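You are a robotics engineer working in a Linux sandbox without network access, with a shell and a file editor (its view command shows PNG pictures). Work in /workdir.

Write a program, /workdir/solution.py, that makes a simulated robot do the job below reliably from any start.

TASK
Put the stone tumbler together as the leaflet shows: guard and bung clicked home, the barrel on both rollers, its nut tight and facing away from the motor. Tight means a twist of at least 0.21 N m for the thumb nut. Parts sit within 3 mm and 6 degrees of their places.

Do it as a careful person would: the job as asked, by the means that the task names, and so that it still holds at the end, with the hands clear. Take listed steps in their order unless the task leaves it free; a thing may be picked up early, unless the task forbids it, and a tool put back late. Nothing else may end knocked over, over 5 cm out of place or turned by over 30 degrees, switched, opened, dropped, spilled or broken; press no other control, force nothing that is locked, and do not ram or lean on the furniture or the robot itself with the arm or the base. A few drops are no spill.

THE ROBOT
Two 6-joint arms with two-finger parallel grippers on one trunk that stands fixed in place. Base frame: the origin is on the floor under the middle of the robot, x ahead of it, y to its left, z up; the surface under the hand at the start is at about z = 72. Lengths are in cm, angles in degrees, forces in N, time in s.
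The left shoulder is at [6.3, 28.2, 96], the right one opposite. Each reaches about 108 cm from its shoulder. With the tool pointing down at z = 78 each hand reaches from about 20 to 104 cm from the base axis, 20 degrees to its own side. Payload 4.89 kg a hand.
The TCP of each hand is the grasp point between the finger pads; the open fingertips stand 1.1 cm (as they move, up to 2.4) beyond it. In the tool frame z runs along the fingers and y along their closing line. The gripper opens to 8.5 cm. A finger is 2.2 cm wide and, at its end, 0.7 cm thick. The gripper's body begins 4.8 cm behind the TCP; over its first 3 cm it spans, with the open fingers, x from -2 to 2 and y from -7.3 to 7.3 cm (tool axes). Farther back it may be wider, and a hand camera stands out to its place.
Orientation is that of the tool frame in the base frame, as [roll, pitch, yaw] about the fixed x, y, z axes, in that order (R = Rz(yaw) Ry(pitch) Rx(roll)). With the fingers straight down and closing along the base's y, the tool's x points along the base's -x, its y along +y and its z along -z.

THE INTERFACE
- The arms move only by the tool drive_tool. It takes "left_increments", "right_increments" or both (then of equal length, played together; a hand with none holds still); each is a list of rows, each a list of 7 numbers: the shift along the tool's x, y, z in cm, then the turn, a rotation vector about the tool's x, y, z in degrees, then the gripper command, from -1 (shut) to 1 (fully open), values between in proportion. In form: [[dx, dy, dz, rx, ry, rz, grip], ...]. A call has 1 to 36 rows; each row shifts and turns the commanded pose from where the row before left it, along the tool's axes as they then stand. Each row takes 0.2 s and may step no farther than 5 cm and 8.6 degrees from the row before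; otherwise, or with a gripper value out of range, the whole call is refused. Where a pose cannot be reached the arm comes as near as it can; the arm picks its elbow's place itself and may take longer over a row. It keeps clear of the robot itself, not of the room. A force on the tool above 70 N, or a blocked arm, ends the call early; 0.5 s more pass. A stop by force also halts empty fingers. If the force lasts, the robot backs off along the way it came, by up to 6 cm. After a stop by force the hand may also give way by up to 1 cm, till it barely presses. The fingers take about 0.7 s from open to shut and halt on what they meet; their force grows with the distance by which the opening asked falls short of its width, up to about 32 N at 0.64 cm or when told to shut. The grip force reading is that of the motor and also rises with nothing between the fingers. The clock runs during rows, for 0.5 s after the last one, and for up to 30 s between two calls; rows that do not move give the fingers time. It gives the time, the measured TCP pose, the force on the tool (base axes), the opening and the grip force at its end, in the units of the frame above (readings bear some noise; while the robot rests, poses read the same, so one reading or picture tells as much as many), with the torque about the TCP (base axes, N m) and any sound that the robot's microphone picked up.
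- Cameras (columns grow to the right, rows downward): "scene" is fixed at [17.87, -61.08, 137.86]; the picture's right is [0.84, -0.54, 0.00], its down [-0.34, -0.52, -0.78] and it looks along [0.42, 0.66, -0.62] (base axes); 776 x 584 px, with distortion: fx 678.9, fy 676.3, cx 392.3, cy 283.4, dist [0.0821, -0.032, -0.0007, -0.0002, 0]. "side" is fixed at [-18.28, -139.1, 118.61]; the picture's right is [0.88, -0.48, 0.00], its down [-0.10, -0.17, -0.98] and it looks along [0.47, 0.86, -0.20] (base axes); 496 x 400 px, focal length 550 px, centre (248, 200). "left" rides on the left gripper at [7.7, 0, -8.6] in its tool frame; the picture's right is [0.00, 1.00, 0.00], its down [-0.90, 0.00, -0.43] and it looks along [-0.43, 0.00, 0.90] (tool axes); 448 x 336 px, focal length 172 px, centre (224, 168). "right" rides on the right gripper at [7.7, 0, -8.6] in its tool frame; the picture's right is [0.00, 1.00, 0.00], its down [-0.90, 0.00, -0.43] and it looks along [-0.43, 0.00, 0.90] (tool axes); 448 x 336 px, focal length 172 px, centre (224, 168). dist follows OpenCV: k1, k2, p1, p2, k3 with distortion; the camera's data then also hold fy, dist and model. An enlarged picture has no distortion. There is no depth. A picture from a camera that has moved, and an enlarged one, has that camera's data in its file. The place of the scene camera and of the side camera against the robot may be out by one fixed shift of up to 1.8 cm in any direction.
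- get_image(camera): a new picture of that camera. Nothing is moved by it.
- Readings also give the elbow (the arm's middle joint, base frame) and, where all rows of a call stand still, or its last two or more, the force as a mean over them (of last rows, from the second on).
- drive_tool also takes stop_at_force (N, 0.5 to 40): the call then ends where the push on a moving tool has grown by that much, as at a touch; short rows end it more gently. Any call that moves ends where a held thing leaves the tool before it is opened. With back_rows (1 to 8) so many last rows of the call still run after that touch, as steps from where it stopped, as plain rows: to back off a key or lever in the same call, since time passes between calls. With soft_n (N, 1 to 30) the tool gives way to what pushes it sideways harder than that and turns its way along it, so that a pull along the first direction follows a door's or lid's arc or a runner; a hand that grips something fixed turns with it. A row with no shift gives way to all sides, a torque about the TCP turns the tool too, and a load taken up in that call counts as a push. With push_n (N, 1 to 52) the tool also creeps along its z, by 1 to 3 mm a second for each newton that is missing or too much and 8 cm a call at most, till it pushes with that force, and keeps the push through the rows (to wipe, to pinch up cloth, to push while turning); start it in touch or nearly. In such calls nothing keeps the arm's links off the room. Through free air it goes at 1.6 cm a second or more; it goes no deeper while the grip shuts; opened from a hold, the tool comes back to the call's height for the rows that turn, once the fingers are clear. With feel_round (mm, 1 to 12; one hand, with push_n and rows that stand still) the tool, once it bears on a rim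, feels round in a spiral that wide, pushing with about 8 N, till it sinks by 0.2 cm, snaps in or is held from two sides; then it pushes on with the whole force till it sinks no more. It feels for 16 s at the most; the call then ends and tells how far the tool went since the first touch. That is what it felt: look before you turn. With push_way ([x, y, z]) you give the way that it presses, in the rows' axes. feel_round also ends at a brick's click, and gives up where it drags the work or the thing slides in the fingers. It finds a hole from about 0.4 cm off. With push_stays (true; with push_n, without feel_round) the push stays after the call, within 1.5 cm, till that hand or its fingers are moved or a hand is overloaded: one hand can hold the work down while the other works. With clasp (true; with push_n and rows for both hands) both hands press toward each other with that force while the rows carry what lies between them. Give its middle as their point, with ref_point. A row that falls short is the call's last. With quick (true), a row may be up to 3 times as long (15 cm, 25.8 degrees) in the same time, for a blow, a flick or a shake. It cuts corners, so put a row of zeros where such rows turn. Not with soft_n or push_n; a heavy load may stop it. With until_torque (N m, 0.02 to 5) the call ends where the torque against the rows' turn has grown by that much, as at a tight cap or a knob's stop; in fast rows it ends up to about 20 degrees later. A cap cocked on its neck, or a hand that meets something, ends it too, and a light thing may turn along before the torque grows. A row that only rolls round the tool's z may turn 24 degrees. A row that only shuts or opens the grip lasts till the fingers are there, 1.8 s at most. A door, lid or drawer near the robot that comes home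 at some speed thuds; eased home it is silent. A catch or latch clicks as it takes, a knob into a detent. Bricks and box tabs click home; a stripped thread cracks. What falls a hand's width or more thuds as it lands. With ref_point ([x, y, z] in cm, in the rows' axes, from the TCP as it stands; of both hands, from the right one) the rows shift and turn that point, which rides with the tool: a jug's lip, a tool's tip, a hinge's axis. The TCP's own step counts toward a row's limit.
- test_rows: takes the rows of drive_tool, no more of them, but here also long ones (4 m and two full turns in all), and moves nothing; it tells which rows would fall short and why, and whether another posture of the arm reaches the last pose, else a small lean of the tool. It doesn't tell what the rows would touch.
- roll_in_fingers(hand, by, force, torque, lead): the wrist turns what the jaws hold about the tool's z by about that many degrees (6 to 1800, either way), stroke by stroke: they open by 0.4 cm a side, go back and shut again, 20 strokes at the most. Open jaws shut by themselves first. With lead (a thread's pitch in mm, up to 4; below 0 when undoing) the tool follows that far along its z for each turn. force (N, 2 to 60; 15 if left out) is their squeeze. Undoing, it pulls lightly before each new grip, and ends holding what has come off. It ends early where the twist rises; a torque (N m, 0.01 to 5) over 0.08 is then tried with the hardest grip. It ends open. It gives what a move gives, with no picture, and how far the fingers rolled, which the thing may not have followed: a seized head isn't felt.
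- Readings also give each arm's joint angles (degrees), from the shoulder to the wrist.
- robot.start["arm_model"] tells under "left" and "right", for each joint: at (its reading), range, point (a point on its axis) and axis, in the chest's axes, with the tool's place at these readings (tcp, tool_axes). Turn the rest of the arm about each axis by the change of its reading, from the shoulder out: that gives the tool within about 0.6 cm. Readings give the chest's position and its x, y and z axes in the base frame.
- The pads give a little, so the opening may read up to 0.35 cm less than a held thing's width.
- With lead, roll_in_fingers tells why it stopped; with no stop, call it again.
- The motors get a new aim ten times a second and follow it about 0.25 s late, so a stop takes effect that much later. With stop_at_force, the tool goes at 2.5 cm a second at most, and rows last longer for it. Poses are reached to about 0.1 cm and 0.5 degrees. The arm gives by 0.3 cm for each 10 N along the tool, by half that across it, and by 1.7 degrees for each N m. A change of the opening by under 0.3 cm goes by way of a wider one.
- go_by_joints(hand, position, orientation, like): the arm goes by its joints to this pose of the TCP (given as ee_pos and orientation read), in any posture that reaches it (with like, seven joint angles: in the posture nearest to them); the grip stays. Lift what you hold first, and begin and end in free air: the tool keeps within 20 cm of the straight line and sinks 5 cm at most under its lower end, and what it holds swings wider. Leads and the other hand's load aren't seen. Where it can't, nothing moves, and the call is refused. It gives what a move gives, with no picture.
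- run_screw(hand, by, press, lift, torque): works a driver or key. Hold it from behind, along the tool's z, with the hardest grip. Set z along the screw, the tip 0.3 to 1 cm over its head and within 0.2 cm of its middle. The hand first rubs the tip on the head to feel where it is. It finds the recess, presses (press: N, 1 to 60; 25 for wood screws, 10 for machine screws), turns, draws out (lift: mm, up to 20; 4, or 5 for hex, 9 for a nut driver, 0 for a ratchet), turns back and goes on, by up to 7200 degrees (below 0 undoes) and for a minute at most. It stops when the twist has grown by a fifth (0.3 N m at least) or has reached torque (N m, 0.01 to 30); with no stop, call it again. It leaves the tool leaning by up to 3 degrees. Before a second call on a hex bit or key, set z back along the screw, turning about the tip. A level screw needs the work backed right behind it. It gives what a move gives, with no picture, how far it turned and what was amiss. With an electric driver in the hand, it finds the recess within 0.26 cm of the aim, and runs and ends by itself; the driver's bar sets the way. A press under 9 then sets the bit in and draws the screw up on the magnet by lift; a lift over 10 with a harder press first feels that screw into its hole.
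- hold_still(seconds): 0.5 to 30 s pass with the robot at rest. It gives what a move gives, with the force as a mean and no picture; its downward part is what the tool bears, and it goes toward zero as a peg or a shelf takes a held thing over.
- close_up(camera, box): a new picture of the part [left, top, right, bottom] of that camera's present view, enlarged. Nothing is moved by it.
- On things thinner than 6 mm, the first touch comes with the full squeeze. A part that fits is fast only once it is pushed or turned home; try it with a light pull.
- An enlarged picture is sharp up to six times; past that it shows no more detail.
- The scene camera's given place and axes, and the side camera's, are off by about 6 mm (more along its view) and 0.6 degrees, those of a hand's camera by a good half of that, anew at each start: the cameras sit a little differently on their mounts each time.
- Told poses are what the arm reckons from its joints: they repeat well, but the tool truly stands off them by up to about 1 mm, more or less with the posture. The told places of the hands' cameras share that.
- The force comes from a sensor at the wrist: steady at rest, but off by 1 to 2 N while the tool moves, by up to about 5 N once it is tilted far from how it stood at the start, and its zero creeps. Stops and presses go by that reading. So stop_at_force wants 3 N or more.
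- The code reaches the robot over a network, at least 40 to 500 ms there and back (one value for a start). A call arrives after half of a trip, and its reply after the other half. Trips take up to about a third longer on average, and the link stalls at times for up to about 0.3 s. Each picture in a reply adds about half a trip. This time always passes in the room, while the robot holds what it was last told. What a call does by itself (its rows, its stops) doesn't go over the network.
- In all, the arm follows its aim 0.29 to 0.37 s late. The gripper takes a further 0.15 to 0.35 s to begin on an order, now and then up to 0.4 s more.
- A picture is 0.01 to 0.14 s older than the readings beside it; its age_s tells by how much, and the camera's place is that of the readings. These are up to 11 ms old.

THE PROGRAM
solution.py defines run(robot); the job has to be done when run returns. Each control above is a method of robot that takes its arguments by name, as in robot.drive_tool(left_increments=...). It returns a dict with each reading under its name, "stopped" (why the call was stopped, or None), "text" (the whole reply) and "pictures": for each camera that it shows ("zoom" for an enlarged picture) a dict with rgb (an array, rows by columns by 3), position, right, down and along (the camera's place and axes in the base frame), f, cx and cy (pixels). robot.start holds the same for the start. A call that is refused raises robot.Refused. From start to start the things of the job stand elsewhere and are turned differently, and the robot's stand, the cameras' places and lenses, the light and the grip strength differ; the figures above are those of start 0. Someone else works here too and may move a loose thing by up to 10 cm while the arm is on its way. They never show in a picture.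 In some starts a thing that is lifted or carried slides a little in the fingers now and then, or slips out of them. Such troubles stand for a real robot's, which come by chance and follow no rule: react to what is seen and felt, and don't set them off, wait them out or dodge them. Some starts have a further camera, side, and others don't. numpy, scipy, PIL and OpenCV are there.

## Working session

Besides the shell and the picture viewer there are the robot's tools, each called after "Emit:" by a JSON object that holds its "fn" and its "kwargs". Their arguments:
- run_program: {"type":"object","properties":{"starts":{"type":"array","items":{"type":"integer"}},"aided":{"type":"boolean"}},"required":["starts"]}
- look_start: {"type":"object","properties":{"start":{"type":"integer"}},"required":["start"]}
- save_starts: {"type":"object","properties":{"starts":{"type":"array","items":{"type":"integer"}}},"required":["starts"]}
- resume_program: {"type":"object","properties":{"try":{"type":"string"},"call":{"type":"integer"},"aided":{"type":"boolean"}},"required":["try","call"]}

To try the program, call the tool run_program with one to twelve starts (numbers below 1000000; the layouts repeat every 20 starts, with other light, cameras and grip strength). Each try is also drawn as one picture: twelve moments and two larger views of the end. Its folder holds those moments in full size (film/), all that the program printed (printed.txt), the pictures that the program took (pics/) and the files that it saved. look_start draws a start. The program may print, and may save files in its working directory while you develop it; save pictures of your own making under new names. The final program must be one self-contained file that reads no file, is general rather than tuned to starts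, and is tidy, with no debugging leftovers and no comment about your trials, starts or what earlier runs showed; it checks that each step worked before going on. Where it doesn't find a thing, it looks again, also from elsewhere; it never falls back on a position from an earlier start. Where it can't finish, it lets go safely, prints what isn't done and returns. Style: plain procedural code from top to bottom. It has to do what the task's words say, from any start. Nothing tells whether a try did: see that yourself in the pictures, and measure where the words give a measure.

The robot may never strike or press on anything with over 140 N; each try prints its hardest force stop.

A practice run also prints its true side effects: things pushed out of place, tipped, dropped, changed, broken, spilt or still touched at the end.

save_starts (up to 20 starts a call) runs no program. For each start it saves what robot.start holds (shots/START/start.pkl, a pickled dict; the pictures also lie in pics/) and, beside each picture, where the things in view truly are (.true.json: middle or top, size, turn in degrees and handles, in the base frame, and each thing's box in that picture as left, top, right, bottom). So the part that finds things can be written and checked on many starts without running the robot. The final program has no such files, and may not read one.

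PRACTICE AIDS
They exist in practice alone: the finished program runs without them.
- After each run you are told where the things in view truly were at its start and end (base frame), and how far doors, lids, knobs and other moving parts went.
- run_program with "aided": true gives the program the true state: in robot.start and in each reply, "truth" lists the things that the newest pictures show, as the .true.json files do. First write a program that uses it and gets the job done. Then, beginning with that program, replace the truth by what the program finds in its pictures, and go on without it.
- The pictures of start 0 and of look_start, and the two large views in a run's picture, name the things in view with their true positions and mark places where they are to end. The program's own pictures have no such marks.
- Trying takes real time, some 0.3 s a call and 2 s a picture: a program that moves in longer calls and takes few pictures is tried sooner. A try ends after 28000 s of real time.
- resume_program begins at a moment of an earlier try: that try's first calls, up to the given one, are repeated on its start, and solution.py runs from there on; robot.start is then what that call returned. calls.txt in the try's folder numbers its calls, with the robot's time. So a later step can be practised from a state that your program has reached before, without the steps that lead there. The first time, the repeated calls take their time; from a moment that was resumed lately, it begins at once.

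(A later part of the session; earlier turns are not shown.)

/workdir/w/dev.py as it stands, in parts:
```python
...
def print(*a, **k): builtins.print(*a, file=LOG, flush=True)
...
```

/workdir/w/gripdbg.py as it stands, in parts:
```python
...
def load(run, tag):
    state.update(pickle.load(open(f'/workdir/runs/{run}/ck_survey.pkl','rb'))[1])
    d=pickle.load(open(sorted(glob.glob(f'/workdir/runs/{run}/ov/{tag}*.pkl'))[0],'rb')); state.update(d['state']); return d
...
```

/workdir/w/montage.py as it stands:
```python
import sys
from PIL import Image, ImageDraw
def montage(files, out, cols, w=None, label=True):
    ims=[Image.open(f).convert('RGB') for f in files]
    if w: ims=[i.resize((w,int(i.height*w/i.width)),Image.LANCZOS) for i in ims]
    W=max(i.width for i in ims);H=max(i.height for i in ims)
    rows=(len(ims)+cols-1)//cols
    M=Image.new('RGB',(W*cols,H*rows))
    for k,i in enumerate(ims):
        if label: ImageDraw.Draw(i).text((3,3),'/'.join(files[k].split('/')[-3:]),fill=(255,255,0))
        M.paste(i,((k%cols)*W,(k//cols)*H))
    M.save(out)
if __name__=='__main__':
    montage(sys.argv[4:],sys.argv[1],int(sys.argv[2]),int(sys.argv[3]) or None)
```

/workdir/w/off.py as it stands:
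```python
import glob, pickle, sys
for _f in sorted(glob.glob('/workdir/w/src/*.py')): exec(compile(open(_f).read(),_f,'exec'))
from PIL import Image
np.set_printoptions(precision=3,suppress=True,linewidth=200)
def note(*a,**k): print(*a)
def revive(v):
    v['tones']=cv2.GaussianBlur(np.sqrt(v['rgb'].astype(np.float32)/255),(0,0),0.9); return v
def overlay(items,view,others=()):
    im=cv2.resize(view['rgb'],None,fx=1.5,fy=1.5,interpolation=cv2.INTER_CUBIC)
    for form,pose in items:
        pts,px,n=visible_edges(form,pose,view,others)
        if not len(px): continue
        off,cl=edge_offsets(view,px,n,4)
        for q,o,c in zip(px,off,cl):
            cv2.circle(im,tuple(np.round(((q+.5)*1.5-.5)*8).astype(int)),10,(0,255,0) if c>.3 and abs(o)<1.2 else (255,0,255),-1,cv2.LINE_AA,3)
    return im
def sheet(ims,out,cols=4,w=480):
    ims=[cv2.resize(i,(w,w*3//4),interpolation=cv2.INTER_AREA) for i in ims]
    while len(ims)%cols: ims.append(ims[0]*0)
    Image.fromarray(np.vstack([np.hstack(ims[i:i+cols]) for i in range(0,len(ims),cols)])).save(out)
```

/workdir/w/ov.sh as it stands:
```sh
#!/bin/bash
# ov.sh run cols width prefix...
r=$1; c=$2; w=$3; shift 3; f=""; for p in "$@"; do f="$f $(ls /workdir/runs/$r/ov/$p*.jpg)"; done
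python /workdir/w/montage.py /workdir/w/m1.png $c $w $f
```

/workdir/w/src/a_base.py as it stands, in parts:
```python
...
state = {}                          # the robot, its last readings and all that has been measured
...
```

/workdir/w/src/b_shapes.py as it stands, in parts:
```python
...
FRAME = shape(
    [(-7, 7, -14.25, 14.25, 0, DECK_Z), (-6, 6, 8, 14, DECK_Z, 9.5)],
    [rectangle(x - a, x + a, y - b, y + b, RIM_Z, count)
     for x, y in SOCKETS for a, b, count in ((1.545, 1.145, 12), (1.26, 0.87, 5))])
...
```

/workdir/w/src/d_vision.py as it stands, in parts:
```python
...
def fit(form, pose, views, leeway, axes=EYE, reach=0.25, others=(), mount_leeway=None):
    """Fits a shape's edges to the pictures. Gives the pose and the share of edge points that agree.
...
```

```bash
cd /workdir; grep -E "frame located" runs/026_*/log.txt runs/028_*/log.txt runs/03[01]_*/log.txt | awk '$NF<0.72' | cut -c6-140; grep -E "\] frame \[" runs/026_*/log.txt runs/03[01]_*/log.txt | awk '$NF<0.7' | cut -c6-140;  grep -hE "calibration view" runs/026_*/log.txt runs/028_*/log.txt runs/03[01]_*/log.txt | awk '{print $NF}' | sort -n | head -20 | tr '\n' ' '; grep -hE "\] leaflet" runs/026_*/log.txt runs/028_*/log.txt runs/03[01]_*/log.txt | awk '{print $NF}' | sort -n | head -10 | tr '\n' ' '
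```

```text
026_start51/log.txt:[464] frame located [0.04 0.01 0.  ] [ 0.   -0.   -0.01] 0.62
026_start51/log.txt:[498] frame located [-0.    0.02  0.  ] [-0.   -0.    0.06] 0.60
026_start51/log.txt:[532] frame located [-0.01 -0.01  0.  ] [-0.   -0.   -0.06] 0.61
026_start57/log.txt:[343] frame located [-0.13  0.02 -0.  ] [ 0.    0.   -0.48] 0.71
028_start61/log.txt:[22] frame located [0.06 0.33 0.  ] [-0.   -0.   -0.05] 0.57
028_start65/log.txt:[22] frame located [0.17 0.27 0.  ] [-0.   -0.   -0.39] 0.52
030_start66/log.txt:[23] frame located [-0.17  0.17 -0.  ] [0.   0.   0.38] 0.54
031_start71/log.txt:[23] frame located [0.08 0.69 0.  ] [-0.   -0.    0.68] 0.57
031_start73/log.txt:[23] frame located [0.2  0.37 0.  ] [-0.   -0.    0.25] 0.64
026_start54/log.txt:[114] frame [-0.01  0.04 -0.  ] 0.67
026_start54/log.txt:[151] frame [0.02 0.   0.  ] 0.56
026_start54/log.txt:[811] frame [-0. -0.  0.] 0.65
026_start57/log.txt:[377] frame [0.01 0.03 0.  ] 0.47
026_start57/log.txt:[651] frame [0.03 0.06 0.  ] 0.50
0.53 0.54 0.54 0.58 0.59 0.59 0.60 0.60 0.60 0.60 0.60 0.61 0.62 0.62 0.62 0.63 0.64 0.64 0.64 0.64 0.72 0.72 0.74 0.75 0.78 0.78 0.80 0.80 0.81 0.81 
```

```bash
cd /workdir; for f in runs/026_*/log.txt runs/028_*/log.txt runs/03[01]_*/log.txt; do echo "$(echo $f | cut -c6-16) $(grep -E 'calibration view|calibrated' $f | awk '/view/{printf "%s ", $NF} /calibrated/{printf "| "}')"; done | grep -E "0\.[345]"; cat > /tmp/f.py <<'P'
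exec(open('/workdir/w/off.py').read())
for f in sorted(glob.glob('/workdir/runs/0[23][6801]_*/ov/0[12]*_0.pkl')):
    d=pickle.load(open(f,'rb'))
    if d['items'][0]!='frame located': continue
    state.update(d['state']); v=revive(d['view']); o=[]
    for lee in ([1,1,0,0,0,3],[1,1,1,0,0,3]):
        p,s=fit(FRAME,d['pose'],[v],lee,reach=.3); o.append((round(s,2),round(p[0][2],2)))
    if o[0][0]<.75: print(f[14:26],o)
P
python /tmp/f.py; w/ov.sh 026_start54 3 500 114 151 811
```

```text
026_start48 0.64 0.94 0.96 0.54 0.97 0.96 | 0.96 0.99 0.99 1.00 0.99 1.00 | 
026_start56 0.75 0.99 0.99 1.00 0.84 0.97 | 0.70 0.99 0.97 1.00 0.97 0.58 | 
028_start63 0.78 0.98 0.70 0.60 0.59 0.99 | 0.97 0.98 0.99 1.00 0.99 1.00 | 
030_start66 0.64 0.64 0.54 1.00 0.60 0.59 | 0.72 1.00 0.93 0.71 0.63 0.68 | 
031_start71 1.00 0.99 0.99 1.00 0.99 0.99 | 0.60 0.60 0.70 1.00 0.53 0.61 | 
026_start51/ [(0.73, np.float64(72.0)), (0.94, np.float64(72.43))]
026_start54/ [(0.72, np.float64(72.0)), (0.95, np.float64(71.63))]
026_start56/ [(0.73, np.float64(72.0)), (0.78, np.float64(72.15))]
028_start61/ [(0.58, np.float64(72.0)), (0.82, np.float64(72.36))]
028_start65/ [(0.52, np.float64(72.0)), (0.8, np.float64(72.43))]
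030_start66/ [(0.65, np.float64(72.0)), (0.7, np.float64(71.65))]
030_start67/ [(0.71, np.float64(72.0)), (0.93, np.float64(71.69))]
031_start71/ [(0.57, np.float64(72.0)), (0.71, np.float64(72.37))]
031_start73/ [(0.63, np.float64(72.0)), (0.83, np.float64(72.38))]
```

View /workdir/w/m1.png

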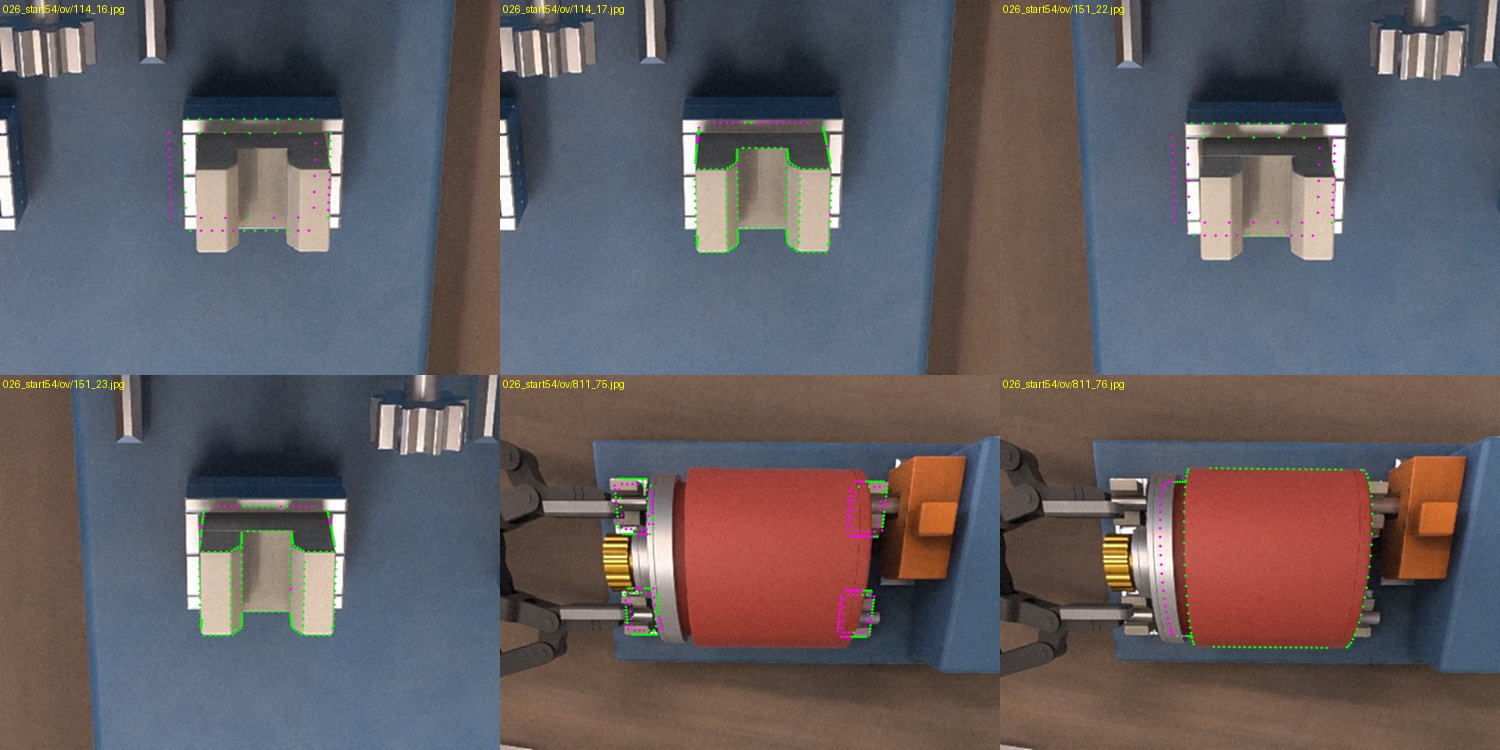

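```bash
cd /workdir; grep -E "FRAME|calibr|\] frame|seat|held|lowered|felt" runs/026_start54/log.txt | head -42 | cut -c1-150; grep -E "FRAME|calibr" runs/030_start66/log.txt runs/031_start71/log.txt | cut -c6-170 | sed 's/.log.txt//'; grep -h "calibrated" runs/026_*/log.txt runs/028_*/log.txt runs/03[01]_*/log.txt | awk -F']' '{split($3,a," "); printf "%s ", a[2]}'
```

```text
[1]      FRAME [66.5, 6.3, 76.7] -90.0
[22] frame located [ 0.14  0.2  -0.  ] [0. 0. 0.] 0.72
[26] calibration view [-0.11 -0.33  0.01] 0.99
[28] calibration view [-0.16 -0.28  0.05] 0.98
[30] calibration view [-0.22 -0.41 -0.  ] 1.00
[32] calibration view [-0.17 -0.31  0.04] 1.00
[34] calibration view [-0.08 -0.31 -0.02] 1.00
[36] calibration view [-0.14 -0.23  0.04] 0.99
[36] calibrated right [66.47  6.25 72.14] -0.35 0.99 [-0.15  0.15 -0.1 ]
[39] calibration view [ 0.02  0.41 -0.07] 0.77
[41] calibration view [ 0.14  0.29 -0.54] 0.96
[43] calibration view [-0.14 -0.03 -0.05] 0.82
[45] calibration view [ 0.06  0.4  -0.33] 1.00
[47] calibration view [ 0.39 -0.03 -0.15] 0.74
[49] calibration view [ 0.27 -0.06 -0.53] 1.00
[49] calibrated left [66.37  6.24 72.08] 0.55 0.97 [-0.29  0.25 -0.45]
[98] held block 1 [-0.06  0.08  0.  ] [ 0.05  0.01 -0.08] 0.90
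[99] frame [-0.09 -0.09 -0.  ] 0.75
[104] lowered [-0.01 -0.03 -0.8 ]
[105]   drive_tool: stopped in row 5 (left hand): it sank and bears again, or is held from two sides; the comm ['the left tool went since the first to
[105] felt [ 0.02  0.21 -0.01]
[114] frame [-0.01  0.04 -0.  ] 0.67
[114] seat block 1 [ 0.22  0.06 -0.  ] [0.24 0.08 0.09] 0.91
[135] held block 2 [-0.05 -0.    0.  ] [ 0.02  0.03 -0.03] 0.89
[136] frame [-0.01  0.05 -0.  ] 0.75
[141] lowered [-0.02  0.03 -0.82]
[142]   drive_tool: stopped in row 5 (left hand): it sank and bears again, or is held from two sides; the comm ['the left tool went since the first to
[142] felt [-0.09  0.22 -0.01]
[151] frame [0.02 0.   0.  ] 0.56
[151] seat block 2 [ 0.23 -0.02  0.  ] [0.01 0.05 0.06] 0.93
[173] held block 3 [0.04 0.08 0.  ] [ 0.08  0.01 -0.08] 0.93
[174] frame [ 0.04 -0.03  0.  ] 1.00
[179] lowered [-0.01  0.    0.  ]
[188] frame [ 0.05 -0.01 -0.  ] 0.98
[188] seat block 3 [-0.05 -0.06 -0.01] [-0.02 -0.15 -0.  ] 0.98
[209] held block 4 [-0.04  0.08  0.  ] [ 0.01  0.02 -0.03] 0.86
[210] frame [ 0.02  0.05 -0.  ] 1.00
[215] lowered [-0.01  0.01  0.02]
[224] frame [ 0.    0.04 -0.  ] 1.00
[224] seat block 4 [-0.   -0.01  0.  ] [0.08 0.02 0.22] 0.89
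[245] held geared roller [-0.2   0.07  0.16] [ 0.    0.07 -0.13] 0.78
[246] frame [ 0.06 -0.03 -0.  ] 0.80
030_start66:[1]      FRAME [56.5, 11.3, 76.7] -90.0
030_start66:[28] calibration view [-0.34 -0.32  0.39] 0.64
030_start66:[31] calibration view [-0.51 -0.53  0.05] 0.64
030_start66:[34] calibration view [-0.5  -0.49  0.07] 0.54
030_start66:[37] calibration view [-0.79 -0.78  0.75] 1.00
030_start66:[40] calibration view [-0.46 -0.83  0.04] 0.60
030_start66:[43] calibration view [-0.21 -0.75  0.14] 0.59
030_start66:[43] calibrated right [56.52 11.16 72.06] 0.21 0.98 [ 0.02 -0.26  0.71]
030_start66:[47] calibration view [ 0.55  0.53 -0.47] 0.72
030_start66:[50] calibration view [ 0.7   0.34 -0.98] 1.00
030_start66:[53] calibration view [-0.26  0.74 -0.98] 0.93
030_start66:[56] calibration view [ 0.15  0.66 -0.05] 0.71
030_start66:[59] calibration view [ 0.44 -0.44 -0.5 ] 0.63
030_start66:[62] calibration view [ 0.6  -0.04 -0.54] 0.68
030_start66:[62] calibrated left [56.53 11.23 72.06] 0.23 0.97 [-0.21 -0.09 -1.2 ]
031_start71:[1]      FRAME [61.5, 1.3, 76.7] -90.0
031_start71:[27] calibration view [ 0.14 -0.63  0.02] 1.00
031_start71:[30] calibration view [ 0.25 -0.58  0.02] 0.99
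031_start71:[33] calibration view [ 0.67 -0.23  0.05] 0.99
031_start71:[36] calibration view [ 0.55 -0.5  -0.07] 1.00
031_start71:[39] calibration view [-0.16 -0.14  0.05] 0.99
031_start71:[42] calibration view [-0.16 -0.33  0.08] 0.99
031_start71:[42] calibrated right [61.52  1.31 72.05] 0.05 0.99 [ 0.33 -0.08 -0.01]
031_start71:[46] calibration view [-0.32  0.22  0.34] 0.60
031_start71:[49] calibration view [-0.28  0.12  0.01] 0.60
031_start71:[52] calibration view [-0.08 -0.3   0.57] 0.70
031_start71:[55] calibration view [-0.72 -0.4   0.54] 1.00
031_start71:[58] calibration view [ 0.15  0.18 -0.12] 0.53
031_start71:[61] calibration view [-0.06  0.09  0.22] 0.61
031_start71:[61] calibrated left [61.43  1.33 72.03] 0.32 0.96 [-0.12  0.09  0.89]
0.95 0.98 0.97 0.99 0.98 0.92 0.99 0.99 0.97 0.98 0.98 0.98 0.99 0.97 0.99 0.97 0.95 0.96 0.99 0.95 0.99 0.97 0.99 0.98 0.97 0.98 0.99 0.98 0.98 0.97 0.99 0.98 0.99 0.97 0.99 0.92 0.98 0.97 0.99 0.97 0.99 0.96 0.99 0.97 0.99 0.97 0.99 0.96 0.98 0.97 0.99 0.97 
```

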